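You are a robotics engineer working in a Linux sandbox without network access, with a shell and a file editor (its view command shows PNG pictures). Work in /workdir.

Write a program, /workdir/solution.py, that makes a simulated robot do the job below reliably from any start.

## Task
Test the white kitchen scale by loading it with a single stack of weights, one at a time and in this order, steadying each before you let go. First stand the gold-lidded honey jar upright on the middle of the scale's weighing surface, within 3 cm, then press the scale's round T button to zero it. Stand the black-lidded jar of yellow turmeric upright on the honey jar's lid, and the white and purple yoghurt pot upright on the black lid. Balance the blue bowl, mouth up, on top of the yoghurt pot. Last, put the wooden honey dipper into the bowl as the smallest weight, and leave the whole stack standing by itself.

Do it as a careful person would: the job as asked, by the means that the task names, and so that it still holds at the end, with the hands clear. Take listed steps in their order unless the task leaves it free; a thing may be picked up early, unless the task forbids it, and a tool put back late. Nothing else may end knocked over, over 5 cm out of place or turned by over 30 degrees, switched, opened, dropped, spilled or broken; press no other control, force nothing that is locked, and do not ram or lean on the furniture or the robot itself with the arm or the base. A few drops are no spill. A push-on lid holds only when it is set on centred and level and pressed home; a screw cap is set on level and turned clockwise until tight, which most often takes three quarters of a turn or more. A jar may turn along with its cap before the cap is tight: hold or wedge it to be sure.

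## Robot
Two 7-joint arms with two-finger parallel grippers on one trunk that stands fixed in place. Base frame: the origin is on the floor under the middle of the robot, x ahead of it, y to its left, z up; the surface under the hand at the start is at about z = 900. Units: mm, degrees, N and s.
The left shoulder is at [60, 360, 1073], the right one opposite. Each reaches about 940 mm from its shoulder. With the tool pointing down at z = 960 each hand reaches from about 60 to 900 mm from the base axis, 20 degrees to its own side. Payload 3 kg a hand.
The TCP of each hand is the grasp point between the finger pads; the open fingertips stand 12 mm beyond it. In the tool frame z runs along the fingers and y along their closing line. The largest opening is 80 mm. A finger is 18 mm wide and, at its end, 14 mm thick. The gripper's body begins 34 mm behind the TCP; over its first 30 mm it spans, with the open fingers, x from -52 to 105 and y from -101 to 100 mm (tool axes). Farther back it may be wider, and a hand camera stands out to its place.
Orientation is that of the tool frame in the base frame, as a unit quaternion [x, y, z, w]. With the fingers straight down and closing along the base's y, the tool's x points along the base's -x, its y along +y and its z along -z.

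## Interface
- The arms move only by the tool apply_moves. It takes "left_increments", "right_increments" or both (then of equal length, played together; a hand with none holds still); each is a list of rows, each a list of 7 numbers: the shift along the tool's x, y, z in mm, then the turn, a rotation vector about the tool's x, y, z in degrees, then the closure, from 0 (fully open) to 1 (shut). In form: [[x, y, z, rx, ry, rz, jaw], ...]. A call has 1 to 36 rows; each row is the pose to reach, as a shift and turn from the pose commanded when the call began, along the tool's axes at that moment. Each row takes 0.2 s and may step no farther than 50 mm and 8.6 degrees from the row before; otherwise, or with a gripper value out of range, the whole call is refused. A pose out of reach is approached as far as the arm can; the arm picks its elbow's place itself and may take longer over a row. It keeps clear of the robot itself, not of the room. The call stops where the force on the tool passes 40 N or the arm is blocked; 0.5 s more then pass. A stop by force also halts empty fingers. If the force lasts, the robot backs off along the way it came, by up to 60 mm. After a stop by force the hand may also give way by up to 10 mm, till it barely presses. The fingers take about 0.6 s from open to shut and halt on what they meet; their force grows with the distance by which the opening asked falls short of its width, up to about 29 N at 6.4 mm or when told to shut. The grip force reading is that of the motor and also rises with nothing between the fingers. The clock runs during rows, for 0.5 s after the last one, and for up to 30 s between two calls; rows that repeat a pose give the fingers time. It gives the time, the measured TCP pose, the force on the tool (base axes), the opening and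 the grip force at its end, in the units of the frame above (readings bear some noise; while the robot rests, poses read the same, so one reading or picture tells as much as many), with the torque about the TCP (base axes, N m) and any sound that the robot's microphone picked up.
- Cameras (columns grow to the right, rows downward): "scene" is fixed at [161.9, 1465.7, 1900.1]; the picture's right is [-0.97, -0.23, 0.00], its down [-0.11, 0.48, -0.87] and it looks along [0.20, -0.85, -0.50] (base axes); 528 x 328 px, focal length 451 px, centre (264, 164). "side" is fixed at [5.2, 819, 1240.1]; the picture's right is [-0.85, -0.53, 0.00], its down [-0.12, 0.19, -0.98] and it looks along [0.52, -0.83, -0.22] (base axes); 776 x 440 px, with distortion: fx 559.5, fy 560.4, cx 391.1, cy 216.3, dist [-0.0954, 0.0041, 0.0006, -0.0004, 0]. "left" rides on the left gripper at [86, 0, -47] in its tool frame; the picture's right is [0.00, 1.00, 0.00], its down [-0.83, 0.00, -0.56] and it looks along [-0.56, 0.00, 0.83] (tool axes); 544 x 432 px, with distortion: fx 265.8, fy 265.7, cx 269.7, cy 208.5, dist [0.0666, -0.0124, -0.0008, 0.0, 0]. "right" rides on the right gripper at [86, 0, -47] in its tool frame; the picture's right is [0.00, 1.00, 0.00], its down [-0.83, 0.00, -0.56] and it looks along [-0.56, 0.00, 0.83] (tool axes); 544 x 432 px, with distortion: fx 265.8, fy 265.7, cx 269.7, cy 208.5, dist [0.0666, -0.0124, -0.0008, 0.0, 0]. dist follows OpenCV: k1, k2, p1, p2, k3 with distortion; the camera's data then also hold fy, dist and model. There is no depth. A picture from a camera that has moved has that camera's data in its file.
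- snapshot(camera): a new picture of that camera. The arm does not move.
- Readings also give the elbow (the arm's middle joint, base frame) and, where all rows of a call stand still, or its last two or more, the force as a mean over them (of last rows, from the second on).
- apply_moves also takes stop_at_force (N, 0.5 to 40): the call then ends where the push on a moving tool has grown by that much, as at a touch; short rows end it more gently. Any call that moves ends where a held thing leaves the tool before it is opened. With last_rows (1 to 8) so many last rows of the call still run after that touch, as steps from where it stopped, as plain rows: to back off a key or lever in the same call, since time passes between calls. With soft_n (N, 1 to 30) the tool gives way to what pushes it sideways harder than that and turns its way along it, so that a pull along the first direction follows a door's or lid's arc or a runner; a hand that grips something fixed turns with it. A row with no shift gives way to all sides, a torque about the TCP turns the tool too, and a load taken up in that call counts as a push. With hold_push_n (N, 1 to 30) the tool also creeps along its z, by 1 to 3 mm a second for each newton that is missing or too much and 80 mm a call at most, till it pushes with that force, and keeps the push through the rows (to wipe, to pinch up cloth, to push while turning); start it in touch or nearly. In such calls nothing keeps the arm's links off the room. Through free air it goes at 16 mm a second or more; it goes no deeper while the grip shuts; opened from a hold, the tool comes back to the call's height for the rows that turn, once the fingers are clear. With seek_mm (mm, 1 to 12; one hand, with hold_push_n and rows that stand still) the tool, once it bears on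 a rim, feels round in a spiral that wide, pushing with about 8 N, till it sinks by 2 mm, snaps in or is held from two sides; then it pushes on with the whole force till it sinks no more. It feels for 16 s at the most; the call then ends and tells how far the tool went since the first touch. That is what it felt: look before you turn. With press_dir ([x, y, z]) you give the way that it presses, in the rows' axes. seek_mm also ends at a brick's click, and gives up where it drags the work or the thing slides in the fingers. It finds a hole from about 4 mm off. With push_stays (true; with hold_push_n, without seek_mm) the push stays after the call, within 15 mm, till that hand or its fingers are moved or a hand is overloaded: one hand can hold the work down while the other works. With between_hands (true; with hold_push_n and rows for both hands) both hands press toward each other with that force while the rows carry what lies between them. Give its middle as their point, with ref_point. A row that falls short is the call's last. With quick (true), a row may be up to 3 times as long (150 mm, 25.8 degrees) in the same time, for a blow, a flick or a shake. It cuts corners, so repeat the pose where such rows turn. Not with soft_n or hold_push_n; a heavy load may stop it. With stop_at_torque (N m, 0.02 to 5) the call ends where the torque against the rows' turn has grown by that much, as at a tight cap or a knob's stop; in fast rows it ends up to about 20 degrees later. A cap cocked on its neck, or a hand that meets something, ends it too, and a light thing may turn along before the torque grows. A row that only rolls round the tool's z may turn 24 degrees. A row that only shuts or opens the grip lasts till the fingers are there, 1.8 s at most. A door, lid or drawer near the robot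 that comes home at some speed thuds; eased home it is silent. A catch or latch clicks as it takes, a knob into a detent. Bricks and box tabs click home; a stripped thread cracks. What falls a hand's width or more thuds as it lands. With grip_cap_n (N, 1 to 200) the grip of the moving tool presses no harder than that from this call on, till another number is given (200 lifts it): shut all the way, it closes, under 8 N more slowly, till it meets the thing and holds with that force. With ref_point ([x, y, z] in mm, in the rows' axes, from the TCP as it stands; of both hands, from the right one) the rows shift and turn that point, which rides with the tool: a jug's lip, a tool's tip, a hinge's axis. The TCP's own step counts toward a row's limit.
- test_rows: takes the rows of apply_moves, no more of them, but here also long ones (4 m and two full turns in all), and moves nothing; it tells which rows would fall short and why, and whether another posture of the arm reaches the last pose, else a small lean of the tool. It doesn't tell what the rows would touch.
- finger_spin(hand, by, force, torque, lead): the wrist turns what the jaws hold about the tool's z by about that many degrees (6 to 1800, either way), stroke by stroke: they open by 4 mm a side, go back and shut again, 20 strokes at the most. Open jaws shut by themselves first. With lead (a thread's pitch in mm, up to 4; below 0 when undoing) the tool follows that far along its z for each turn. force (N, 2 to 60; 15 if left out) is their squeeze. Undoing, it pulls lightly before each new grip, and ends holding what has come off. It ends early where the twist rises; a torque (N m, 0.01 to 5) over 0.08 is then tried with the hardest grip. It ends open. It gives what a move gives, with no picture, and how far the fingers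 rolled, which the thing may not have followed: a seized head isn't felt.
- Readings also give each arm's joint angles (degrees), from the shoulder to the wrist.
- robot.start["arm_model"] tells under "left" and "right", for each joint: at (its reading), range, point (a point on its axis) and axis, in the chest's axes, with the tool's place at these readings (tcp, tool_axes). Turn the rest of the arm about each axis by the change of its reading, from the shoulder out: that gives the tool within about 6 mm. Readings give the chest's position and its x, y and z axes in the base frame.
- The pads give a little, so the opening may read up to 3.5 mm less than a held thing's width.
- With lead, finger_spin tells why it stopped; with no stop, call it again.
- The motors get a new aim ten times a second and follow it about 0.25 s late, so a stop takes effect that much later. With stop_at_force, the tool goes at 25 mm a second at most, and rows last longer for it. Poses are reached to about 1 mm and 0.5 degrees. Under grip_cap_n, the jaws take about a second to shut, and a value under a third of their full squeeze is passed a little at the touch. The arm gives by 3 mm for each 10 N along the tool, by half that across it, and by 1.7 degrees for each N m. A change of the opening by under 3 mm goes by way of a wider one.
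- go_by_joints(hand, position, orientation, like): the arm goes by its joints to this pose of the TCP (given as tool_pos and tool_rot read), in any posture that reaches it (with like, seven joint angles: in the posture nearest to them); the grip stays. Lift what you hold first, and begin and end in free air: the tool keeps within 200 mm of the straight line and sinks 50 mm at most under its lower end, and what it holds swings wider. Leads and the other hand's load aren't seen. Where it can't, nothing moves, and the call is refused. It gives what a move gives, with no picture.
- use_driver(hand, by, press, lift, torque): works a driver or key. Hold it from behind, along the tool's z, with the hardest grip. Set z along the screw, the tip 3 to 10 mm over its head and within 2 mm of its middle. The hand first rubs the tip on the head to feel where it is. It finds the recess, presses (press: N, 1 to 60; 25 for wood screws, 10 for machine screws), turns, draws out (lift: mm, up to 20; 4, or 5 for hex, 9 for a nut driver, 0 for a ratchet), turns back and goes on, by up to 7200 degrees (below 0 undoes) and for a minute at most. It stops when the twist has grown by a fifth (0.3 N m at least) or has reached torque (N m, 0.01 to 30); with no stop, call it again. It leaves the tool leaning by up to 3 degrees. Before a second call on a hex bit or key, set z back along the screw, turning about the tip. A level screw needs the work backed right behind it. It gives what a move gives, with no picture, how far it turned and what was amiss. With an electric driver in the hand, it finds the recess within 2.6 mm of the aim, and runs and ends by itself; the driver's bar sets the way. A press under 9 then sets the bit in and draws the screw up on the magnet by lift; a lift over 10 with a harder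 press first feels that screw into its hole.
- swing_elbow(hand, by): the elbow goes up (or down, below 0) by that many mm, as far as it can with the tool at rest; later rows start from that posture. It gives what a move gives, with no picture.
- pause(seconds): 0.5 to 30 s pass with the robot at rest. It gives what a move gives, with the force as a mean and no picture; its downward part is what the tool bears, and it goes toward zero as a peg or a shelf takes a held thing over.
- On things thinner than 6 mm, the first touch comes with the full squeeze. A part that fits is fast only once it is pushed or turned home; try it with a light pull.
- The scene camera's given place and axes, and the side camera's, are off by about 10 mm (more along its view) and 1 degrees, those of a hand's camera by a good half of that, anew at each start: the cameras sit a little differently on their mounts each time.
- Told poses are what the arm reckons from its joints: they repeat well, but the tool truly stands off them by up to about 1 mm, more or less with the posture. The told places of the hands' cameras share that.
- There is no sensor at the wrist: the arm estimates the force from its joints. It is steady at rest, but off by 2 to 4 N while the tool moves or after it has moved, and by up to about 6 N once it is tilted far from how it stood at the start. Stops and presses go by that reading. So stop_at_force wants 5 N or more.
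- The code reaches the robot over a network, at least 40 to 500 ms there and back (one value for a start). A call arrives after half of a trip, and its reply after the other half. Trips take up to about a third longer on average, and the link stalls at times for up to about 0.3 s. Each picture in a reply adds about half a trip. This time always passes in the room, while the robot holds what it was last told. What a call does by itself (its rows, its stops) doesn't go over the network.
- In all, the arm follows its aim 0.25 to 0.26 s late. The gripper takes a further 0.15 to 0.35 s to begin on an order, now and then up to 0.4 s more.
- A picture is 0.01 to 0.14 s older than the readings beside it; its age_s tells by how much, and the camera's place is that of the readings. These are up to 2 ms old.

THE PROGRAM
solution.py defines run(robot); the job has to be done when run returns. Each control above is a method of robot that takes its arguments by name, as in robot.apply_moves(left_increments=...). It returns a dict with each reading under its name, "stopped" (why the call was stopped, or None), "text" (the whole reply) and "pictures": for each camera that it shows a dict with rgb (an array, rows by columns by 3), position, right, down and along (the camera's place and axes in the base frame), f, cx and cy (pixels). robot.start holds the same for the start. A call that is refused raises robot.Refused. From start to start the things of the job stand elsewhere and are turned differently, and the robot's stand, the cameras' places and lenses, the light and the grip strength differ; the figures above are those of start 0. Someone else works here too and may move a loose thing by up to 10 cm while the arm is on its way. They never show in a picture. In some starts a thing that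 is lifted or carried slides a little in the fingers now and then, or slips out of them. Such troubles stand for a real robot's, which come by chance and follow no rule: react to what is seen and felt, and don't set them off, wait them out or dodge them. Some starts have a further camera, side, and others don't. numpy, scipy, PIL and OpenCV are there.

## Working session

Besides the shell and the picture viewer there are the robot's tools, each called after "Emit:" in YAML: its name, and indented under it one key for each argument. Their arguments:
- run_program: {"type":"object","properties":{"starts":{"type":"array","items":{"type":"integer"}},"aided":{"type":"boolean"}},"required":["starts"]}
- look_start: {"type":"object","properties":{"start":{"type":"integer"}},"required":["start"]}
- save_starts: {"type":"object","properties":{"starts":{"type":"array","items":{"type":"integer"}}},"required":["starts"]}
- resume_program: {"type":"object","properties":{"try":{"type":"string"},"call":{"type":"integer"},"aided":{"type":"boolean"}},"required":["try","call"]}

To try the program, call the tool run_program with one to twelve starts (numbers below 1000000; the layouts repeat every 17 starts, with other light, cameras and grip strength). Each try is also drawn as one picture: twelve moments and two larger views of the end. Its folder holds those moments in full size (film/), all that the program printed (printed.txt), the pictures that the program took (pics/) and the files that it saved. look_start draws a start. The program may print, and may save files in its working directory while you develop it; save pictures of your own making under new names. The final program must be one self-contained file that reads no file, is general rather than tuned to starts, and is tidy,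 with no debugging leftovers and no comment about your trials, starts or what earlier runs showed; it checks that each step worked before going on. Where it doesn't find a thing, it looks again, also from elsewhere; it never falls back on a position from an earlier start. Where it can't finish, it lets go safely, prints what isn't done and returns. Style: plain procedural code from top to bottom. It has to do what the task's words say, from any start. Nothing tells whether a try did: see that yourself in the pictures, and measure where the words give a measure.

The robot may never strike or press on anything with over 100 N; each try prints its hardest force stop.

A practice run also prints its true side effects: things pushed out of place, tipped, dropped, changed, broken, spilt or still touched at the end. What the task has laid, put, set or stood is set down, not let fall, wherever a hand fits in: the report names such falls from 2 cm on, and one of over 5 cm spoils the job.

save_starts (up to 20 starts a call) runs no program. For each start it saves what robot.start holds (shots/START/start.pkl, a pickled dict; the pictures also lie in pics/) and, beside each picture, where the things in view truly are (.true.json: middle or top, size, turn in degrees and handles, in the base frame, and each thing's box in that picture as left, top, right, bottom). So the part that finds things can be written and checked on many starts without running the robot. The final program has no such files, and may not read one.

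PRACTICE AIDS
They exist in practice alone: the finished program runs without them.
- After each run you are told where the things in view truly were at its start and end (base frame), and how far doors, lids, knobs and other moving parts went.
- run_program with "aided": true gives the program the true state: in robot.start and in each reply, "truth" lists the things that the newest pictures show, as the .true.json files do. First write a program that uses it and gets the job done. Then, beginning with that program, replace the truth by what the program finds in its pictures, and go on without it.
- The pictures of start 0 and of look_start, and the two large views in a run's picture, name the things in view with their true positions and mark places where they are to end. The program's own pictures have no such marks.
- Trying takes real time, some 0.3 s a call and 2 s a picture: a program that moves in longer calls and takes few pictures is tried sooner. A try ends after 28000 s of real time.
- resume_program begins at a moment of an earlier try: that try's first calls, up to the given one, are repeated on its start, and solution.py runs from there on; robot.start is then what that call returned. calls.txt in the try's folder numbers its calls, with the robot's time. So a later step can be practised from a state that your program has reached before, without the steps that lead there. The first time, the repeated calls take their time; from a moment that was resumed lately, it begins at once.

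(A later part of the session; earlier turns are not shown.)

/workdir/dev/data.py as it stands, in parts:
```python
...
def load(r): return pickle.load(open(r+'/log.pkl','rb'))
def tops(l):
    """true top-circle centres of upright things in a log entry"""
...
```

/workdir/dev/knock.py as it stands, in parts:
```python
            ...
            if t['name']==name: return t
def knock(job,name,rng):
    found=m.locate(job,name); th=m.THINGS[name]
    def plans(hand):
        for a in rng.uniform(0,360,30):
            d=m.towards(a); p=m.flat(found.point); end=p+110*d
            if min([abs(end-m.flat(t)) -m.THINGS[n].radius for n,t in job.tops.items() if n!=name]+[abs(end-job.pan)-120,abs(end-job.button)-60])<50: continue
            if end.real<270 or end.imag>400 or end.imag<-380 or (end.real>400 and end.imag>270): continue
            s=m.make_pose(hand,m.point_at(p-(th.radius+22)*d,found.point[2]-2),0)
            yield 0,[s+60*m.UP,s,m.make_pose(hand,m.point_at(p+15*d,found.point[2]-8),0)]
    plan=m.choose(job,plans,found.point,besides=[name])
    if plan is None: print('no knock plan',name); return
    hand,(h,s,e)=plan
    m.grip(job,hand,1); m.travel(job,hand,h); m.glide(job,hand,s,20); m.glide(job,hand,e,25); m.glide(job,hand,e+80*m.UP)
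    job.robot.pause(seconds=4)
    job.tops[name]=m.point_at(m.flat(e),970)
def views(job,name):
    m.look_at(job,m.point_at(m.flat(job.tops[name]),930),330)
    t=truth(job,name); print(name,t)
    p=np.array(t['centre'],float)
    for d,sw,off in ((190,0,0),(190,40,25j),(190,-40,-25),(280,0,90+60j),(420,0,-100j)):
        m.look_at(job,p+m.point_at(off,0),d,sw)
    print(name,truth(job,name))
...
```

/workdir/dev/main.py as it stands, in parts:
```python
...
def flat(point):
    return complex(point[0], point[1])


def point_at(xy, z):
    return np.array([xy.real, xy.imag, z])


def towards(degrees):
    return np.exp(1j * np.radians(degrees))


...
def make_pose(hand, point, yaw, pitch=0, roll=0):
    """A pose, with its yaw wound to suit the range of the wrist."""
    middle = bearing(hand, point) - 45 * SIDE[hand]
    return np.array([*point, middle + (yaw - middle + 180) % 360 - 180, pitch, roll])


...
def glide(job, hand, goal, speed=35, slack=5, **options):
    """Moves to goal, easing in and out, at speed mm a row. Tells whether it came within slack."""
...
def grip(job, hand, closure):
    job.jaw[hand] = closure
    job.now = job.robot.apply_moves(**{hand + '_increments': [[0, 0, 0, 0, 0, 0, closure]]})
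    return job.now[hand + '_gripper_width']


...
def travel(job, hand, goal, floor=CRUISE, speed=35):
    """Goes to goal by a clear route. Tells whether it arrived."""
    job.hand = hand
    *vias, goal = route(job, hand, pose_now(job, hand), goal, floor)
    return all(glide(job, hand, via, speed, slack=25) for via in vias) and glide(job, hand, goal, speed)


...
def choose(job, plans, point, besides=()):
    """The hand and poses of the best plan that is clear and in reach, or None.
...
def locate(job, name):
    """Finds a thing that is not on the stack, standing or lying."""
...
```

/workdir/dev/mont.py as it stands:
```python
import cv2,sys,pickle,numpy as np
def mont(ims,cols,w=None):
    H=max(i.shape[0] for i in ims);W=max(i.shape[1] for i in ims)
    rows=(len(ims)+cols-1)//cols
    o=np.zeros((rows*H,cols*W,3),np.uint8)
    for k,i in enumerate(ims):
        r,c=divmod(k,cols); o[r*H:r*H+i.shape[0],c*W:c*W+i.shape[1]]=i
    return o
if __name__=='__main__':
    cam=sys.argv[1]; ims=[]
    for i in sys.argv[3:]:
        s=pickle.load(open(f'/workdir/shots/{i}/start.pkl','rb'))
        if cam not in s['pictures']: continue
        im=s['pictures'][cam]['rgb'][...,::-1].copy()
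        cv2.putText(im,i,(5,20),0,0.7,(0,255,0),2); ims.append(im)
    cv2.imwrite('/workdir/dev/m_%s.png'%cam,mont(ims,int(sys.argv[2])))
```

Emit:
run_program:
  starts: [120,123,118,7]
  aided: true

```text
start 120: the program ran to its end; ended at 203 s after 161 calls; force stops 0; side effects: none; picture: runs/015_start120/film.png
truly, at the start (base frame, mm): honey jar middle [337.0, -388.0, 948.0], turned 175.0 degrees; kitchen scale pan top [488.0, 50.0, 918.0], turned -90.0 degrees; turmeric jar middle [617.0, 196.0, 943.0], turned -144.0 degrees; lid middle [337.0, -388.0, 992.0], turned 175.0 degrees; yoghurt pot middle [369.0, 286.0, 934.0], turned -123.0 degrees; black jar lid middle [617.0, 196.0, 982.0], turned -144.0 degrees; cereal bowl middle [550.0, -183.0, 934.0], turned -90.0 degrees; honey dipper middle [827.0, -98.0, 908.0], turned -132.0 degrees; glass mug middle [698.0, -450.0, 961.0], turned -125.0 degrees; tea strainer middle [565.0, -450.0, 924.0], turned 82.0 degrees; lid middle [920.0, -440.0, 1085.0], turned -100.0 degrees; cooktop plus key middle [578.0, 476.0, 958.0], slid to -0.0 (shut 0.0, open 2.0); wooden spoon middle [680.0, 365.0, 908.0], turned 2.0 degrees; cooktop minus key middle [578.0, 527.0, 958.0], slid to -0.0 (shut 0.0, open 2.0); glass milk bottle middle [920.0, -440.0, 994.0], turned -100.0 degrees; glass mug middle [790.0, 38.0, 969.0], turned -90.0 degrees
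truly, at the end (base frame, mm): honey jar middle [315.0, -331.0, 948.0], turned 171.0 degrees; kitchen scale pan top [488.0, 50.0, 918.0], turned -90.0 degrees; kitchen scale tare button middle [384.0, -5.0, 919.0], slid to -0.0 (shut 0.0, open 2.0); turmeric jar middle [655.0, 152.0, 943.0], turned -144.0 degrees; lid middle [315.0, -331.0, 992.0], turned 171.0 degrees; yoghurt pot middle [410.0, 253.0, 934.0], turned -144.0 degrees; black jar lid middle [655.0, 152.0, 982.0], turned -144.0 degrees; cereal bowl middle [550.0, -183.0, 934.0], turned -90.0 degrees; honey dipper middle [827.0, -98.0, 908.0], turned -132.0 degrees; cooktop plus key middle [578.0, 476.0, 958.0], slid to -0.0 (shut 0.0, open 2.0); cooktop minus key middle [578.0, 527.0, 958.0], slid to -0.0 (shut 0.0, open 2.0); tea strainer middle [565.0, -450.0, 924.0], turned 82.0 degrees; teaspoon middle [350.0, -600.0, 907.0], turned -90.0 degrees
truly, parts that move: cooktop plus key slides from 0 (shut) to 2 (open) mm: -0 at the start, -0 to -0 on the way, -0 at the end; cooktop minus key slides from 0 (shut) to 2 (open) mm: -0 at the start, -0 to -0 on the way, -0 at the end; kitchen scale tare button slides from 0 (shut) to 2 (open) mm: -0 at the start, -0 to -0 on the way, -0 at the end; top drawer unit drawer slides from 0 (shut) to 475 (open) mm: 0 at the start, 0 to 0 on the way, 0 at the end; tea cupboard drawer slides from 0 (shut) to 475 (open) mm: 0 at the start, 0 to 0 on the way, 0 at the end; second drawer unit drawer slides from 0 (shut) to 475 (open) mm: 0 at the start, 0 to 0 on the way, 0 at the end; cooktop power key slides from 0 (shut) to 2 (open) mm: -0 at the start, -0 to -0 on the way, -0 at the end

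start 123: the program ran to its end; ended at 196 s after 155 calls; force stops 0; side effects: none; picture: runs/015_start123/film.png
truly, at the start (base frame, mm): honey jar middle [358.0, -303.0, 948.0], turned 46.0 degrees; kitchen scale pan top [438.0, 50.0, 918.0], turned -90.0 degrees; kitchen scale tare button middle [334.0, -5.0, 919.0], slid to -0.0 (shut 0.0, open 2.0); turmeric jar middle [422.0, 375.0, 943.0], turned 151.0 degrees; lid middle [358.0, -303.0, 992.0], turned 46.0 degrees; yoghurt pot middle [301.0, 230.0, 934.0], turned 116.0 degrees; black jar lid middle [422.0, 375.0, 982.0], turned 151.0 degrees; cereal bowl middle [500.0, -183.0, 934.0], turned -90.0 degrees; honey dipper middle [777.0, -98.0, 908.0], turned -132.0 degrees; cooktop plus key middle [528.0, 476.0, 958.0], slid to -0.0 (shut 0.0, open 2.0); glass mug middle [648.0, -450.0, 961.0], turned -125.0 degrees; tea strainer middle [515.0, -450.0, 924.0], turned 82.0 degrees; wooden spoon middle [630.0, 365.0, 908.0], turned 2.0 degrees; cooktop minus key middle [528.0, 527.0, 958.0], slid to -0.0 (shut 0.0, open 2.0); glass mug middle [740.0, 38.0, 969.0], turned -90.0 degrees; lid middle [870.0, -440.0, 1085.0], turned -100.0 degrees
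truly, at the end (base frame, mm): honey jar middle [354.0, -245.0, 948.0], turned 47.0 degrees; kitchen scale pan top [438.0, 50.0, 918.0], turned -90.0 degrees; kitchen scale tare button middle [334.0, -5.0, 919.0], slid to -0.0 (shut 0.0, open 2.0); turmeric jar middle [414.0, 322.0, 943.0], turned 155.0 degrees; lid middle [354.0, -245.0, 992.0], turned 47.0 degrees; yoghurt pot middle [294.0, 293.0, 934.0], turned 112.0 degrees; black jar lid middle [414.0, 322.0, 982.0], turned 155.0 degrees; cereal bowl middle [500.0, -183.0, 934.0], turned -90.0 degrees; honey dipper middle [777.0, -98.0, 908.0], turned -132.0 degrees; cooktop plus key middle [528.0, 476.0, 958.0], slid to -0.0 (shut 0.0, open 2.0); cooktop minus key middle [528.0, 527.0, 958.0], slid to -0.0 (shut 0.0, open 2.0); tea strainer middle [515.0, -450.0, 924.0], turned 82.0 degrees; teaspoon middle [300.0, -600.0, 907.0], turned -90.0 degrees
truly, parts that move: kitchen scale tare button slides from 0 (shut) to 2 (open) mm: -0 at the start, -0 to -0 on the way, -0 at the end; cooktop plus key slides from 0 (shut) to 2 (open) mm: -0 at the start, -0 to -0 on the way, -0 at the end; cooktop minus key slides from 0 (shut) to 2 (open) mm: -0 at the start, -0 to -0 on the way, -0 at the end; cooktop power key slides from 0 (shut) to 2 (open) mm: -0 at the start, -0 to -0 on the way, -0 at the end

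start 118: the program ran to its end; ended at 212 s after 150 calls; force stops 0; side effects: none; picture: runs/015_start118/film.png
truly, at the start (base frame, mm): honey jar middle [353.0, -235.0, 948.0], turned 4.0 degrees; kitchen scale pan top [538.0, 50.0, 918.0], turned -90.0 degrees; kitchen scale tare button middle [434.0, -5.0, 919.0], slid to -0.0 (shut 0.0, open 2.0); turmeric jar middle [717.0, 202.0, 943.0], turned 85.0 degrees; lid middle [353.0, -235.0, 992.0], turned 4.0 degrees; yoghurt pot middle [421.0, 281.0, 934.0], turned 69.0 degrees; black jar lid middle [717.0, 202.0, 982.0], turned 85.0 degrees; cereal bowl middle [600.0, -183.0, 934.0], turned -90.0 degrees; honey dipper middle [877.0, -98.0, 908.0], turned -132.0 degrees; tea strainer middle [615.0, -450.0, 924.0], turned 82.0 degrees; glass mug middle [748.0, -450.0, 961.0], turned -125.0 degrees; cooktop plus key middle [628.0, 476.0, 958.0], slid to -0.0 (shut 0.0, open 2.0); lid middle [970.0, -440.0, 1085.0], turned -100.0 degrees; cooktop minus key middle [628.0, 527.0, 958.0], slid to -0.0 (shut 0.0, open 2.0); wooden spoon middle [730.0, 365.0, 908.0], turned 2.0 degrees; glass milk bottle middle [970.0, -440.0, 994.0], turned -100.0 degrees
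truly, at the end (base frame, mm): honey jar middle [345.0, -177.0, 948.0], turned 0.0 degrees; kitchen scale pan top [538.0, 50.0, 918.0], turned -90.0 degrees; kitchen scale tare button middle [434.0, -5.0, 919.0], slid to -0.0 (shut 0.0, open 2.0); turmeric jar middle [768.0, 205.0, 943.0], turned 85.0 degrees; lid middle [345.0, -177.0, 992.0], turned 0.0 degrees; yoghurt pot middle [477.0, 269.0, 934.0], turned 83.0 degrees; black jar lid middle [768.0, 205.0, 982.0], turned 85.0 degrees; cereal bowl middle [600.0, -183.0, 934.0], turned -90.0 degrees; honey dipper middle [877.0, -98.0, 908.0], turned -132.0 degrees; cooktop plus key middle [628.0, 476.0, 958.0], slid to -0.0 (shut 0.0, open 2.0); teaspoon middle [400.0, -600.0, 907.0], turned -90.0 degrees
truly, parts that move: kitchen scale tare button slides from 0 (shut) to 2 (open) mm: -0 at the start, -0 to -0 on the way, -0 at the end; cooktop plus key slides from 0 (shut) to 2 (open) mm: -0 at the start, -0 to -0 on the way, -0 at the end; cooktop minus key slides from 0 (shut) to 2 (open) mm: -0 at the start, -0 to -0 on the way, -0 at the end; top drawer unit drawer slides from 0 (shut) to 475 (open) mm: 0 at the start, 0 to 0 on the way, 0 at the end; second drawer unit drawer slides from 0 (shut) to 475 (open) mm: 0 at the start, 0 to 0 on the way, 0 at the end

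start 7: the program ran to its end; ended at 188 s after 154 calls; force stops 0; side effects: none; picture: runs/015_start7/film.png
truly, at the start (base frame, mm): honey jar middle [333.0, -185.0, 948.0], turned -109.0 degrees; kitchen scale pan top [488.0, 100.0, 918.0], turned -90.0 degrees; turmeric jar middle [427.0, 460.0, 943.0], turned -43.0 degrees; lid middle [333.0, -185.0, 992.0], turned -109.0 degrees; yoghurt pot middle [376.0, 250.0, 934.0], turned 85.0 degrees; black jar lid middle [427.0, 460.0, 982.0], turned -43.0 degrees; cereal bowl middle [550.0, -133.0, 934.0], turned -90.0 degrees; honey dipper middle [827.0, -48.0, 908.0], turned -132.0 degrees; cooktop plus key middle [578.0, 526.0, 958.0], slid to -0.0 (shut 0.0, open 2.0); wooden spoon middle [680.0, 415.0, 908.0], turned 2.0 degrees; kitchen scale middle [470.0, 100.0, 909.0], turned -90.0 degrees; cooktop minus key middle [578.0, 577.0, 958.0], slid to -0.0 (shut 0.0, open 2.0); dried flower middle [744.0, 204.0, 921.0], turned -90.0 degrees; glass mug middle [790.0, 88.0, 969.0], turned -90.0 degrees; dried flower middle [793.0, 225.0, 922.0], turned -90.0 degrees; tea strainer middle [565.0, -400.0, 924.0], turned 82.0 degrees
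truly, at the end (base frame, mm): honey jar middle [349.0, -128.0, 948.0], turned -105.0 degrees; kitchen scale pan top [488.0, 100.0, 918.0], turned -90.0 degrees; kitchen scale tare button middle [384.0, 45.0, 919.0], slid to -0.0 (shut 0.0, open 2.0); turmeric jar middle [387.0, 417.0, 943.0], turned -47.0 degrees; lid middle [349.0, -128.0, 992.0], turned -105.0 degrees; yoghurt pot middle [335.0, 301.0, 934.0], turned 85.0 degrees; black jar lid middle [387.0, 417.0, 982.0], turned -47.0 degrees; cereal bowl middle [550.0, -133.0, 934.0], turned -90.0 degrees; honey dipper middle [827.0, -48.0, 908.0], turned -132.0 degrees; teaspoon middle [350.0, -550.0, 907.0], turned -90.0 degrees; cooktop plus key middle [578.0, 526.0, 958.0], slid to -0.0 (shut 0.0, open 2.0); tea strainer middle [565.0, -400.0, 924.0], turned 82.0 degrees; cooktop minus key middle [578.0, 577.0, 958.0], slid to -0.0 (shut 0.0, open 2.0)
truly, parts that move: cooktop plus key slides from 0 (shut) to 2 (open) mm: -0 at the start, -0 to -0 on the way, -0 at the end; cooktop minus key slides from 0 (shut) to 2 (open) mm: -0 at the start, -0 to -0 on the way, -0 at the end; kitchen scale tare button slides from 0 (shut) to 2 (open) mm: -0 at the start, -0 to -0 on the way, -0 at the end; top drawer unit drawer slides from 0 (shut) to 475 (open) mm: 0 at the start, 0 to 0 on the way, 0 at the end; tea cupboard drawer slides from 0 (shut) to 475 (open) mm: 0 at the start, 0 to 0 on the way, 0 at the end; cooktop power key slides from 0 (shut) to 2 (open) mm: -0 at the start, -0 to -0 on the way, -0 at the end; pan cupboard drawer slides from 0 (shut) to 475 (open) mm: 0 at the start, 0 to 0 on the way, 0 at the end; second drawer unit drawer slides from 0 (shut) to 475 (open) mm: 0 at the start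, 0 to 0 on the way, 0 at the end
```

```bash
cd /workdir; python3 - <<'E'
s=open('dev/knock.py').read()
a=s.index('def knock'); b=s.index('def views')
s=s[:a]+'''def knock(job,name,rng):
    found=m.locate(job,name); th=m.THINGS[name]
    def plans(hand):
        for a in rng.uniform(0,360,60):
            d=m.towards(a); p=m.flat(found.point); end=p+70*d
            if min([abs(end-m.flat(t)) -m.THINGS[n].radius for n,t in job.tops.items() if n!=name]+[abs(end-job.pan)-110,abs(end-job.button)-50])<50: continue
            if end.real<270 or end.imag>440 or end.imag<-400 or (end.real>400 and end.imag>job.pan.imag+250): continue
            g=m.make_pose(hand,found.point-(0,0,10),a); L=th.height-10
            arc=[np.r_[m.point_at(p+d*0.6*L*np.sin(t),903+L*np.cos(t)+th.radius*np.sin(t)),g[3],np.degrees(t),0] for t in np.radians([15,30,45])]
            yield rng.uniform(0,30),[g+50*m.UP,g]+arc
    plan=m.choose(job,plans,found.point,besides=[name])
    if plan is None: print('no knock plan',name); return
    hand,(h,g,*arc)=plan
    m.travel(job,hand,h); m.glide(job,hand,g,20); m.grip(job,hand,1)
    for p in arc: m.glide(job,hand,p,20)
    m.grip(job,hand,0); job.robot.pause(seconds=1); m.glide(job,hand,arc[-1]+100*m.UP)
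    job.robot.pause(seconds=4)
    job.tops[name]=m.point_at(m.flat(arc[-1]),970)
'''+s[b:]
open('dev/knock.py','w').write(s)
E
```

```text
(no output)
```

Emit:
run_program:
  starts: [120,123,118]
  aided: true

```text
start 120: the program ran to its end; ended at 240 s after 169 calls; force stops 0; side effects: spare honey tipped; yoghurt tipped; picture: runs/016_start120/film.png
truly, at the start (base frame, mm): honey jar middle [337.0, -388.0, 948.0], turned 175.0 degrees; kitchen scale pan top [488.0, 50.0, 918.0], turned -90.0 degrees; turmeric jar middle [617.0, 196.0, 943.0], turned -144.0 degrees; lid middle [337.0, -388.0, 992.0], turned 175.0 degrees; yoghurt pot middle [369.0, 286.0, 934.0], turned -123.0 degrees; black jar lid middle [617.0, 196.0, 982.0], turned -144.0 degrees; cereal bowl middle [550.0, -183.0, 934.0], turned -90.0 degrees; honey dipper middle [827.0, -98.0, 908.0], turned -132.0 degrees; glass mug middle [698.0, -450.0, 961.0], turned -125.0 degrees; tea strainer middle [565.0, -450.0, 924.0], turned 82.0 degrees; lid middle [920.0, -440.0, 1085.0], turned -100.0 degrees; cooktop plus key middle [578.0, 476.0, 958.0], slid to -0.0 (shut 0.0, open 2.0); wooden spoon middle [680.0, 365.0, 908.0], turned 2.0 degrees; cooktop minus key middle [578.0, 527.0, 958.0], slid to -0.0 (shut 0.0, open 2.0); glass milk bottle middle [920.0, -440.0, 994.0], turned -100.0 degrees; glass mug middle [790.0, 38.0, 969.0], turned -90.0 degrees
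truly, at the end (base frame, mm): honey jar middle [349.0, -347.0, 935.0], turned 162.0 degrees; kitchen scale pan top [488.0, 50.0, 918.0], turned -90.0 degrees; kitchen scale tare button middle [384.0, -5.0, 919.0], slid to -0.0 (shut 0.0, open 2.0); turmeric jar middle [636.0, 171.0, 943.0], turned -144.0 degrees; lid middle [363.0, -305.0, 935.0], turned 162.0 degrees; yoghurt pot middle [372.0, 255.0, 930.0], turned -138.0 degrees; black jar lid middle [636.0, 171.0, 982.0], turned -144.0 degrees; cereal bowl middle [550.0, -183.0, 934.0], turned -90.0 degrees; honey dipper middle [827.0, -98.0, 908.0], turned -132.0 degrees; cooktop plus key middle [578.0, 476.0, 958.0], slid to -0.0 (shut 0.0, open 2.0); cooktop minus key middle [578.0, 527.0, 958.0], slid to -0.0 (shut 0.0, open 2.0); tea strainer middle [565.0, -450.0, 924.0], turned 82.0 degrees; teaspoon middle [350.0, -600.0, 907.0], turned -90.0 degrees
truly, parts that move: cooktop plus key slides from 0 (shut) to 2 (open) mm: -0 at the start, -0 to -0 on the way, -0 at the end; cooktop minus key slides from 0 (shut) to 2 (open) mm: -0 at the start, -0 to -0 on the way, -0 at the end; kitchen scale tare button slides from 0 (shut) to 2 (open) mm: -0 at the start, -0 to -0 on the way, -0 at the end; top drawer unit drawer slides from 0 (shut) to 475 (open) mm: 0 at the start, 0 to 0 on the way, 0 at the end; tea cupboard drawer slides from 0 (shut) to 475 (open) mm: 0 at the start, 0 to 0 on the way, 0 at the end; cooktop power key slides from 0 (shut) to 2 (open) mm: -0 at the start, -0 to -0 on the way, -0 at the end; second drawer unit drawer slides from 0 (shut) to 475 (open) mm: 0 at the start, 0 to 0 on the way, 0 at the end

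start 123: the program ran to its end; ended at 216 s after 158 calls; force stops 0; side effects: spare honey tipped; yoghurt tipped; picture: runs/016_start123/film.png
truly, at the start (base frame, mm): honey jar middle [358.0, -303.0, 948.0], turned 46.0 degrees; kitchen scale pan top [438.0, 50.0, 918.0], turned -90.0 degrees; kitchen scale tare button middle [334.0, -5.0, 919.0], slid to -0.0 (shut 0.0, open 2.0); turmeric jar middle [422.0, 375.0, 943.0], turned 151.0 degrees; lid middle [358.0, -303.0, 992.0], turned 46.0 degrees; yoghurt pot middle [301.0, 230.0, 934.0], turned 116.0 degrees; black jar lid middle [422.0, 375.0, 982.0], turned 151.0 degrees; cereal bowl middle [500.0, -183.0, 934.0], turned -90.0 degrees; honey dipper middle [777.0, -98.0, 908.0], turned -132.0 degrees; cooktop plus key middle [528.0, 476.0, 958.0], slid to -0.0 (shut 0.0, open 2.0); glass mug middle [648.0, -450.0, 961.0], turned -125.0 degrees; tea strainer middle [515.0, -450.0, 924.0], turned 82.0 degrees; wooden spoon middle [630.0, 365.0, 908.0], turned 2.0 degrees; cooktop minus key middle [528.0, 527.0, 958.0], slid to -0.0 (shut 0.0, open 2.0); glass mug middle [740.0, 38.0, 969.0], turned -90.0 degrees; lid middle [870.0, -440.0, 1085.0], turned -100.0 degrees
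truly, at the end (base frame, mm): honey jar middle [400.0, -306.0, 935.0], turned 85.0 degrees; kitchen scale pan top [438.0, 50.0, 918.0], turned -90.0 degrees; kitchen scale tare button middle [334.0, -5.0, 919.0], slid to -0.0 (shut 0.0, open 2.0); turmeric jar middle [445.0, 352.0, 943.0], turned 151.0 degrees; lid middle [444.0, -310.0, 935.0], turned 85.0 degrees; yoghurt pot middle [338.0, 236.0, 929.0], turned 63.0 degrees; black jar lid middle [445.0, 352.0, 982.0], turned 151.0 degrees; cereal bowl middle [500.0, -183.0, 934.0], turned -90.0 degrees; honey dipper middle [777.0, -98.0, 908.0], turned -132.0 degrees; cooktop plus key middle [528.0, 476.0, 958.0], slid to -0.0 (shut 0.0, open 2.0); tea strainer middle [515.0, -450.0, 924.0], turned 82.0 degrees; teaspoon middle [300.0, -600.0, 907.0], turned -90.0 degrees
truly, parts that move: kitchen scale tare button slides from 0 (shut) to 2 (open) mm: -0 at the start, -0 to -0 on the way, -0 at the end; cooktop plus key slides from 0 (shut) to 2 (open) mm: -0 at the start, -0 to -0 on the way, -0 at the end; cooktop minus key slides from 0 (shut) to 2 (open) mm: -0 at the start, -0 to -0 on the way, -0 at the end; cooktop power key slides from 0 (shut) to 2 (open) mm: -0 at the start, -0 to -0 on the way, -0 at the end

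start 118: the program ran to its end; ended at 234 s after 155 calls; force stops 0; side effects: yoghurt tipped; picture: runs/016_start118/film.png
truly, at the start (base frame, mm): honey jar middle [353.0, -235.0, 948.0], turned 4.0 degrees; kitchen scale pan top [538.0, 50.0, 918.0], turned -90.0 degrees; kitchen scale tare button middle [434.0, -5.0, 919.0], slid to -0.0 (shut 0.0, open 2.0); turmeric jar middle [717.0, 202.0, 943.0], turned 85.0 degrees; lid middle [353.0, -235.0, 992.0], turned 4.0 degrees; yoghurt pot middle [421.0, 281.0, 934.0], turned 69.0 degrees; black jar lid middle [717.0, 202.0, 982.0], turned 85.0 degrees; cereal bowl middle [600.0, -183.0, 934.0], turned -90.0 degrees; honey dipper middle [877.0, -98.0, 908.0], turned -132.0 degrees; tea strainer middle [615.0, -450.0, 924.0], turned 82.0 degrees; glass mug middle [748.0, -450.0, 961.0], turned -125.0 degrees; cooktop plus key middle [628.0, 476.0, 958.0], slid to -0.0 (shut 0.0, open 2.0); lid middle [970.0, -440.0, 1085.0], turned -100.0 degrees; cooktop minus key middle [628.0, 527.0, 958.0], slid to -0.0 (shut 0.0, open 2.0); wooden spoon middle [730.0, 365.0, 908.0], turned 2.0 degrees; glass milk bottle middle [970.0, -440.0, 994.0], turned -100.0 degrees
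truly, at the end (base frame, mm): honey jar middle [327.0, -228.0, 948.0], turned 1.0 degrees; kitchen scale pan top [538.0, 50.0, 918.0], turned -90.0 degrees; kitchen scale tare button middle [434.0, -5.0, 919.0], slid to -0.0 (shut 0.0, open 2.0); turmeric jar middle [730.0, 229.0, 943.0], turned 85.0 degrees; lid middle [327.0, -228.0, 992.0], turned 1.0 degrees; yoghurt pot middle [457.0, 289.0, 930.0], turned 100.0 degrees; black jar lid middle [730.0, 229.0, 982.0], turned 85.0 degrees; cereal bowl middle [600.0, -183.0, 934.0], turned -90.0 degrees; honey dipper middle [877.0, -98.0, 908.0], turned -132.0 degrees; cooktop plus key middle [628.0, 476.0, 958.0], slid to -0.0 (shut 0.0, open 2.0); teaspoon middle [400.0, -600.0, 907.0], turned -90.0 degrees
truly, parts that move: kitchen scale tare button slides from 0 (shut) to 2 (open) mm: -0 at the start, -0 to -0 on the way, -0 at the end; cooktop plus key slides from 0 (shut) to 2 (open) mm: -0 at the start, -0 to -0 on the way, -0 at the end; cooktop minus key slides from 0 (shut) to 2 (open) mm: -0 at the start, -0 to -0 on the way, -0 at the end; top drawer unit drawer slides from 0 (shut) to 475 (open) mm: 0 at the start, 0 to 0 on the way, 0 at the end; second drawer unit drawer slides from 0 (shut) to 475 (open) mm: 0 at the start, 0 to 0 on the way, 0 at the end
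```

```bash
cd /workdir; sed -i 's/np.radians(\[15,30,45\])/np.radians([20,40,66])/' dev/knock.py; python3 - <<'E'
import sys,pickle,cv2,numpy as np
sys.path.insert(0,'dev')
from mont import mont
ims=[]
for r in ('016_start120','016_start123','016_start118'):
    L=pickle.load(open(f'runs/{r}/log.pkl','rb'))
    idx=[i for i,l in enumerate(L) if l['tag'].startswith('look_at/snap') or l['tag']=='snap']
    print(r,[(i,L[i]['tag']) for i in range(len(L)-22,len(L))])
    n=len(L)
    for i in ([n-19,n-18] if r!='016_start118' else [])+[n-5,n-4]: ims.append(cv2.resize(L[i]['pic']['rgb'][...,::-1],None,fx=.75,fy=.75,interpolation=cv2.INTER_AREA))
cv2.imwrite('dev/v.png',mont(ims,4))
E
```

```text
016_start120 [(21, 'snap'), (22, 'snap'), (23, 'snap'), (24, 'snap'), (25, 'snap'), (26, 'snap'), (27, 'search/measure/look_at/snap'), (28, 'search/look_at/snap'), (29, 'search/measure/look_at/snap'), (30, 'snap'), (31, 'snap'), (32, 'snap'), (33, 'snap'), (34, 'snap'), (35, 'snap'), (36, 'search/measure/look_at/snap'), (37, 'snap'), (38, 'snap'), (39, 'snap'), (40, 'snap'), (41, 'snap'), (42, 'snap')]
016_start123 [(18, 'see_scale/look_at/snap'), (19, 'search/measure/look_at/snap'), (20, 'snap'), (21, 'snap'), (22, 'snap'), (23, 'snap'), (24, 'snap'), (25, 'snap'), (26, 'search/measure/look_at/snap'), (27, 'snap'), (28, 'snap'), (29, 'snap'), (30, 'snap'), (31, 'snap'), (32, 'snap'), (33, 'search/measure/look_at/snap'), (34, 'snap'), (35, 'snap'), (36, 'snap'), (37, 'snap'), (38, 'snap'), (39, 'snap')]
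016_start118 [(18, 'see_scale/look_at/snap'), (19, 'search/measure/look_at/snap'), (20, 'snap'), (21, 'snap'), (22, 'snap'), (23, 'snap'), (24, 'snap'), (25, 'snap'), (26, 'search/measure/look_at/snap'), (27, 'snap'), (28, 'snap'), (29, 'snap'), (30, 'snap'), (31, 'snap'), (32, 'snap'), (33, 'search/measure/look_at/snap'), (34, 'snap'), (35, 'snap'), (36, 'snap'), (37, 'snap'), (38, 'snap'), (39, 'snap')]
```

View /workdir/dev/v.png

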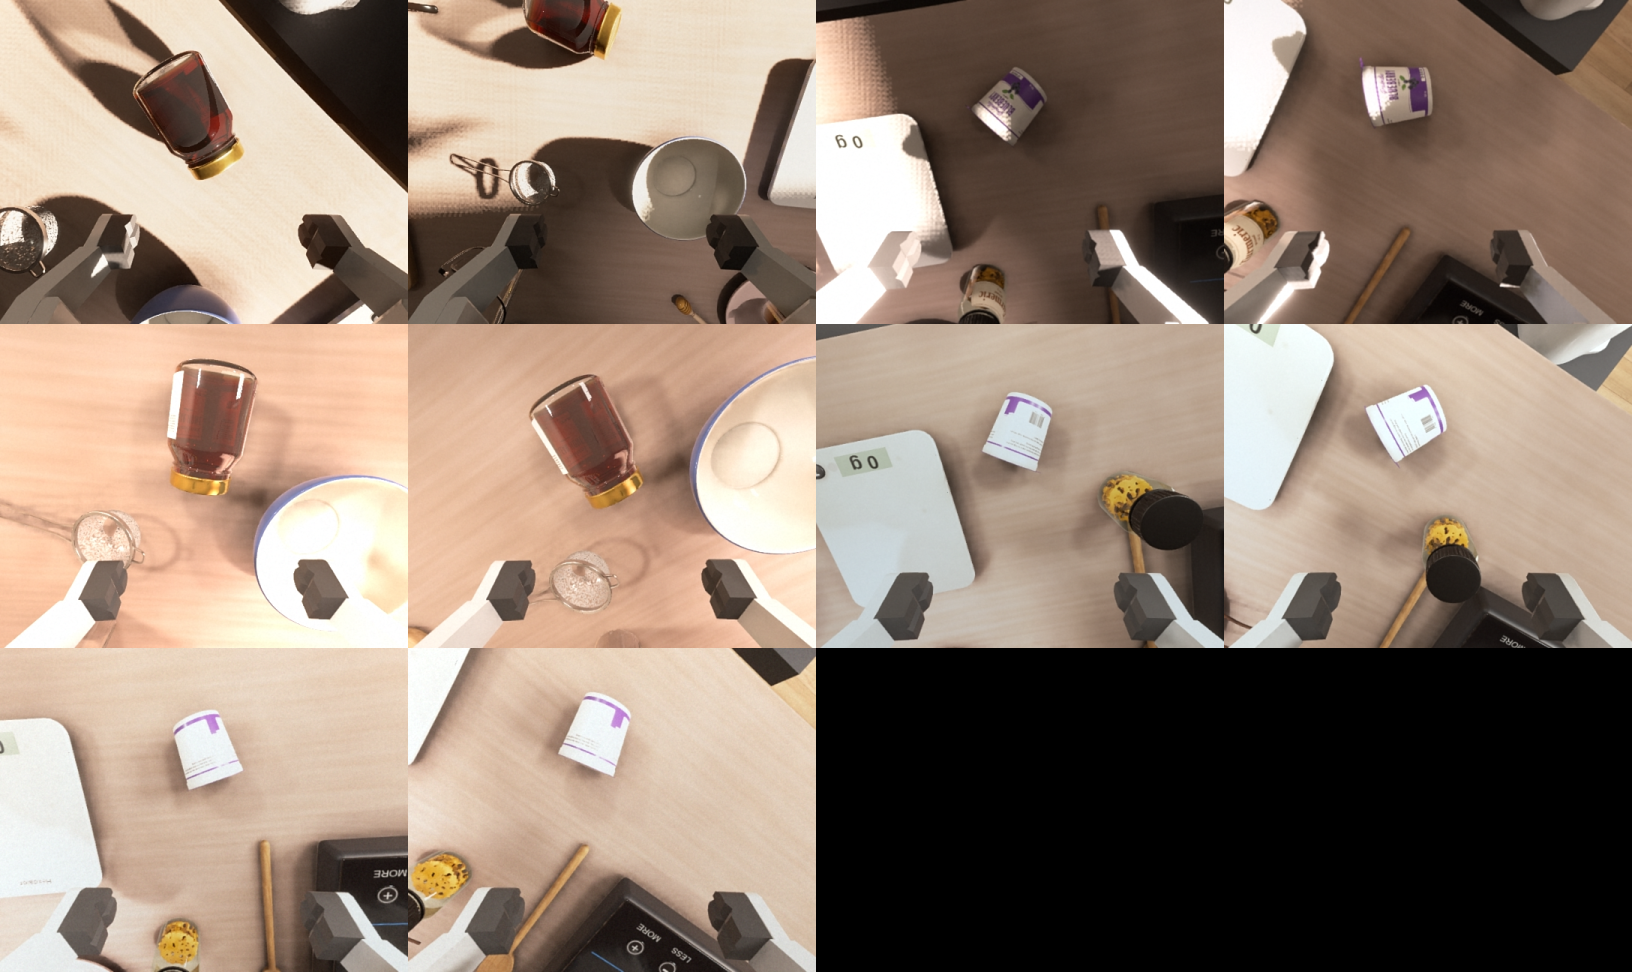

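Emit:
run_program:
  starts: [139,130,120,104]
  aided: true

```text
start 139: the program ran to its end; ended at 251 s after 164 calls; force stops 0; side effects: turmeric jar tipped; spare honey tipped; yoghurt tipped; picture: runs/017_start139/film.png
truly, at the start (base frame, mm): honey jar middle [427.0, -384.0, 948.0], turned 83.0 degrees; kitchen scale pan top [538.0, 0.0, 918.0], turned -90.0 degrees; kitchen scale tare button middle [434.0, -55.0, 919.0], slid to -0.0 (shut 0.0, open 2.0); turmeric jar middle [410.0, 169.0, 943.0], turned 168.0 degrees; lid middle [427.0, -384.0, 992.0], turned 83.0 degrees; yoghurt pot middle [384.0, 411.0, 934.0], turned -31.0 degrees; black jar lid middle [410.0, 169.0, 982.0], turned 168.0 degrees; cereal bowl middle [600.0, -233.0, 934.0], turned -90.0 degrees; honey dipper middle [877.0, -148.0, 908.0], turned -132.0 degrees; cooktop plus key middle [628.0, 426.0, 958.0], slid to -0.0 (shut 0.0, open 2.0); tea strainer middle [615.0, -500.0, 924.0], turned 82.0 degrees; kitchen scale middle [520.0, 0.0, 909.0], turned -90.0 degrees; glass mug middle [748.0, -500.0, 961.0], turned -125.0 degrees; cooktop minus key middle [628.0, 477.0, 958.0], slid to -0.0 (shut 0.0, open 2.0); wooden spoon middle [730.0, 315.0, 908.0], turned 2.0 degrees; dried flower middle [794.0, 104.0, 921.0], turned -90.0 degrees
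truly, at the end (base frame, mm): honey jar middle [415.0, -363.0, 935.0], turned 28.0 degrees; kitchen scale pan top [538.0, 0.0, 918.0], turned -90.0 degrees; kitchen scale tare button middle [434.0, -55.0, 919.0], slid to -0.0 (shut 0.0, open 2.0); turmeric jar middle [400.0, 145.0, 932.0], turned 158.0 degrees; lid middle [394.0, -323.0, 935.0], turned 28.0 degrees; yoghurt pot middle [369.0, 385.0, 930.0], turned -27.0 degrees; black jar lid middle [385.0, 109.0, 932.0], turned 158.0 degrees; cereal bowl middle [600.0, -233.0, 934.0], turned -90.0 degrees; honey dipper middle [877.0, -148.0, 908.0], turned -132.0 degrees; cooktop plus key middle [628.0, 426.0, 958.0], slid to -0.0 (shut 0.0, open 2.0); cooktop minus key middle [628.0, 477.0, 958.0], slid to -0.0 (shut 0.0, open 2.0)
truly, parts that move: kitchen scale tare button slides from 0 (shut) to 2 (open) mm: -0 at the start, -0 to -0 on the way, -0 at the end; cooktop plus key slides from 0 (shut) to 2 (open) mm: -0 at the start, -0 to -0 on the way, -0 at the end; cooktop minus key slides from 0 (shut) to 2 (open) mm: -0 at the start, -0 to -0 on the way, -0 at the end; top drawer unit drawer slides from 0 (shut) to 475 (open) mm: 0 at the start, 0 to 0 on the way, 0 at the end; pan cupboard drawer slides from 0 (shut) to 475 (open) mm: 0 at the start, 0 to 0 on the way, 0 at the end

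start 130: the program ran to its end; ended at 258 s after 157 calls; force stops 0; side effects: turmeric jar tipped; yoghurt tipped; picture: runs/017_start130/film.png
truly, at the start (base frame, mm): honey jar middle [387.0, -97.0, 948.0], turned -105.0 degrees; kitchen scale pan top [488.0, 50.0, 918.0], turned -90.0 degrees; kitchen scale tare button middle [384.0, -5.0, 919.0], slid to -0.0 (shut 0.0, open 2.0); turmeric jar middle [517.0, 274.0, 943.0], turned -58.0 degrees; lid middle [387.0, -97.0, 992.0], turned -105.0 degrees; yoghurt pot middle [383.0, 271.0, 934.0], turned -21.0 degrees; black jar lid middle [517.0, 274.0, 982.0], turned -58.0 degrees; cereal bowl middle [550.0, -183.0, 934.0], turned -90.0 degrees; honey dipper middle [827.0, -98.0, 908.0], turned -132.0 degrees; wooden spoon middle [680.0, 365.0, 908.0], turned 2.0 degrees; cooktop plus key middle [578.0, 476.0, 958.0], slid to -0.0 (shut 0.0, open 2.0); dried flower middle [744.0, 154.0, 921.0], turned -90.0 degrees; cooktop minus key middle [578.0, 527.0, 958.0], slid to -0.0 (shut 0.0, open 2.0); dried flower middle [793.0, 175.0, 922.0], turned -90.0 degrees; glass mug middle [790.0, 38.0, 969.0], turned -90.0 degrees; kitchen scale middle [470.0, 50.0, 909.0], turned -90.0 degrees
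truly, at the end (base frame, mm): honey jar middle [410.0, -83.0, 948.0], turned -104.0 degrees; kitchen scale pan top [488.0, 50.0, 918.0], turned -90.0 degrees; kitchen scale tare button middle [384.0, -5.0, 919.0], slid to -0.0 (shut 0.0, open 2.0); turmeric jar middle [522.0, 248.0, 932.0], turned 13.0 degrees; lid middle [410.0, -83.0, 992.0], turned -104.0 degrees; yoghurt pot middle [371.0, 260.0, 930.0], turned -41.0 degrees; black jar lid middle [531.0, 210.0, 932.0], turned 13.0 degrees; cereal bowl middle [550.0, -183.0, 934.0], turned -90.0 degrees; honey dipper middle [827.0, -98.0, 908.0], turned -132.0 degrees; cooktop plus key middle [578.0, 476.0, 958.0], slid to -0.0 (shut 0.0, open 2.0); cooktop minus key middle [578.0, 527.0, 958.0], slid to -0.0 (shut 0.0, open 2.0); tea strainer middle [565.0, -450.0, 924.0], turned 82.0 degrees; teaspoon middle [350.0, -600.0, 907.0], turned -90.0 degrees
truly, parts that move: kitchen scale tare button slides from 0 (shut) to 2 (open) mm: -0 at the start, -0 to -0 on the way, -0 at the end; cooktop plus key slides from 0 (shut) to 2 (open) mm: -0 at the start, -0 to -0 on the way, -0 at the end; cooktop minus key slides from 0 (shut) to 2 (open) mm: -0 at the start, -0 to -0 on the way, -0 at the end; top drawer unit drawer slides from 0 (shut) to 475 (open) mm: 0 at the start, 0 to 0 on the way, 0 at the end; second drawer unit drawer slides from 0 (shut) to 475 (open) mm: 0 at the start, 0 to 0 on the way, 0 at the end; cooktop power key slides from 0 (shut) to 2 (open) mm: -0 at the start, -0 to -0 on the way, -0 at the end

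start 120: the program ran to its end; ended at 241 s after 166 calls; force stops 0; side effects: turmeric jar tipped; spare honey tipped; yoghurt tipped; picture: runs/017_start120/film.png
truly, at the start (base frame, mm): honey jar middle [337.0, -388.0, 948.0], turned 175.0 degrees; kitchen scale pan top [488.0, 50.0, 918.0], turned -90.0 degrees; turmeric jar middle [617.0, 196.0, 943.0], turned -144.0 degrees; lid middle [337.0, -388.0, 992.0], turned 175.0 degrees; yoghurt pot middle [369.0, 286.0, 934.0], turned -123.0 degrees; black jar lid middle [617.0, 196.0, 982.0], turned -144.0 degrees; cereal bowl middle [550.0, -183.0, 934.0], turned -90.0 degrees; honey dipper middle [827.0, -98.0, 908.0], turned -132.0 degrees; glass mug middle [698.0, -450.0, 961.0], turned -125.0 degrees; tea strainer middle [565.0, -450.0, 924.0], turned 82.0 degrees; lid middle [920.0, -440.0, 1085.0], turned -100.0 degrees; cooktop plus key middle [578.0, 476.0, 958.0], slid to -0.0 (shut 0.0, open 2.0); wooden spoon middle [680.0, 365.0, 908.0], turned 2.0 degrees; cooktop minus key middle [578.0, 527.0, 958.0], slid to -0.0 (shut 0.0, open 2.0); glass milk bottle middle [920.0, -440.0, 994.0], turned -100.0 degrees; glass mug middle [790.0, 38.0, 969.0], turned -90.0 degrees
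truly, at the end (base frame, mm): honey jar middle [345.0, -363.0, 935.0], turned 162.0 degrees; kitchen scale pan top [488.0, 50.0, 918.0], turned -90.0 degrees; kitchen scale tare button middle [384.0, -5.0, 919.0], slid to -0.0 (shut 0.0, open 2.0); turmeric jar middle [604.0, 217.0, 932.0], turned -145.0 degrees; lid middle [359.0, -320.0, 935.0], turned 162.0 degrees; yoghurt pot middle [392.0, 259.0, 929.0], turned -139.0 degrees; black jar lid middle [582.0, 249.0, 932.0], turned -145.0 degrees; cereal bowl middle [550.0, -183.0, 934.0], turned -90.0 degrees; honey dipper middle [827.0, -98.0, 908.0], turned -132.0 degrees; cooktop plus key middle [578.0, 476.0, 958.0], slid to -0.0 (shut 0.0, open 2.0); cooktop minus key middle [578.0, 527.0, 958.0], slid to -0.0 (shut 0.0, open 2.0); tea strainer middle [565.0, -450.0, 924.0], turned 82.0 degrees; teaspoon middle [350.0, -600.0, 907.0], turned -90.0 degrees
truly, parts that move: cooktop plus key slides from 0 (shut) to 2 (open) mm: -0 at the start, -0 to -0 on the way, -0 at the end; cooktop minus key slides from 0 (shut) to 2 (open) mm: -0 at the start, -0 to -0 on the way, -0 at the end; kitchen scale tare button slides from 0 (shut) to 2 (open) mm: -0 at the start, -0 to -0 on the way, -0 at the end; top drawer unit drawer slides from 0 (shut) to 475 (open) mm: 0 at the start, 0 to 0 on the way, 0 at the end; tea cupboard drawer slides from 0 (shut) to 475 (open) mm: 0 at the start, 0 to 0 on the way, 0 at the end; second drawer unit drawer slides from 0 (shut) to 475 (open) mm: 0 at the start, 0 to 0 on the way, 0 at the end; cooktop power key slides from 0 (shut) to 2 (open) mm: -0 at the start, -0 to -0 on the way, -0 at the end

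start 104: the program ran to its end; ended at 304 s after 157 calls; force stops 0; side effects: turmeric jar tipped; spare honey tipped; yoghurt tipped; picture: runs/017_start104/film.png
truly, at the start (base frame, mm): honey jar middle [411.0, -211.0, 948.0], turned 170.0 degrees; kitchen scale pan top [488.0, 50.0, 918.0], turned -90.0 degrees; kitchen scale tare button middle [384.0, -5.0, 919.0], slid to -0.0 (shut 0.0, open 2.0); turmeric jar middle [626.0, 269.0, 943.0], turned -174.0 degrees; lid middle [411.0, -211.0, 992.0], turned 170.0 degrees; yoghurt pot middle [340.0, 385.0, 934.0], turned 117.0 degrees; black jar lid middle [626.0, 269.0, 982.0], turned -174.0 degrees; cereal bowl middle [550.0, -183.0, 934.0], turned -90.0 degrees; honey dipper middle [827.0, -98.0, 908.0], turned -132.0 degrees; glass mug middle [698.0, -450.0, 961.0], turned -125.0 degrees; tea strainer middle [565.0, -450.0, 924.0], turned 82.0 degrees; kitchen scale middle [470.0, 50.0, 909.0], turned -90.0 degrees; cooktop plus key middle [578.0, 476.0, 958.0], slid to -0.0 (shut 0.0, open 2.0); wooden spoon middle [680.0, 365.0, 908.0], turned 2.0 degrees; dried flower middle [744.0, 154.0, 921.0], turned -90.0 degrees; cooktop minus key middle [578.0, 527.0, 958.0], slid to -0.0 (shut 0.0, open 2.0)
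truly, at the end (base frame, mm): honey jar middle [386.0, -198.0, 935.0], turned -111.0 degrees; kitchen scale pan top [488.0, 50.0, 918.0], turned -90.0 degrees; kitchen scale tare button middle [384.0, -5.0, 919.0], slid to -0.0 (shut 0.0, open 2.0); turmeric jar middle [614.0, 247.0, 932.0], turned 148.0 degrees; lid middle [344.0, -182.0, 935.0], turned -111.0 degrees; yoghurt pot middle [344.0, 364.0, 930.0], turned 159.0 degrees; black jar lid middle [593.0, 214.0, 932.0], turned 148.0 degrees; cereal bowl middle [550.0, -183.0, 934.0], turned -90.0 degrees; honey dipper middle [827.0, -98.0, 908.0], turned -132.0 degrees; cooktop plus key middle [578.0, 476.0, 958.0], slid to -0.0 (shut 0.0, open 2.0); cooktop minus key middle [578.0, 527.0, 958.0], slid to -0.0 (shut 0.0, open 2.0); tea strainer middle [565.0, -450.0, 924.0], turned 82.0 degrees; teaspoon middle [350.0, -600.0, 907.0], turned -90.0 degrees
truly, parts that move: kitchen scale tare button slides from 0 (shut) to 2 (open) mm: -0 at the start, -0 to -0 on the way, -0 at the end; cooktop plus key slides from 0 (shut) to 2 (open) mm: -0 at the start, -0 to -0 on the way, -0 at the end; cooktop minus key slides from 0 (shut) to 2 (open) mm: -0 at the start, -0 to -0 on the way, -0 at the end; top drawer unit drawer slides from 0 (shut) to 475 (open) mm: 0 at the start, 0 to 0 on the way, 0 at the end; pan cupboard drawer slides from 0 (shut) to 475 (open) mm: 0 at the start, 0 to 0 on the way, 0 at the end; cooktop power key slides from 0 (shut) to 2 (open) mm: -0 at the start, -0 to -0 on the way, -0 at the end
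```

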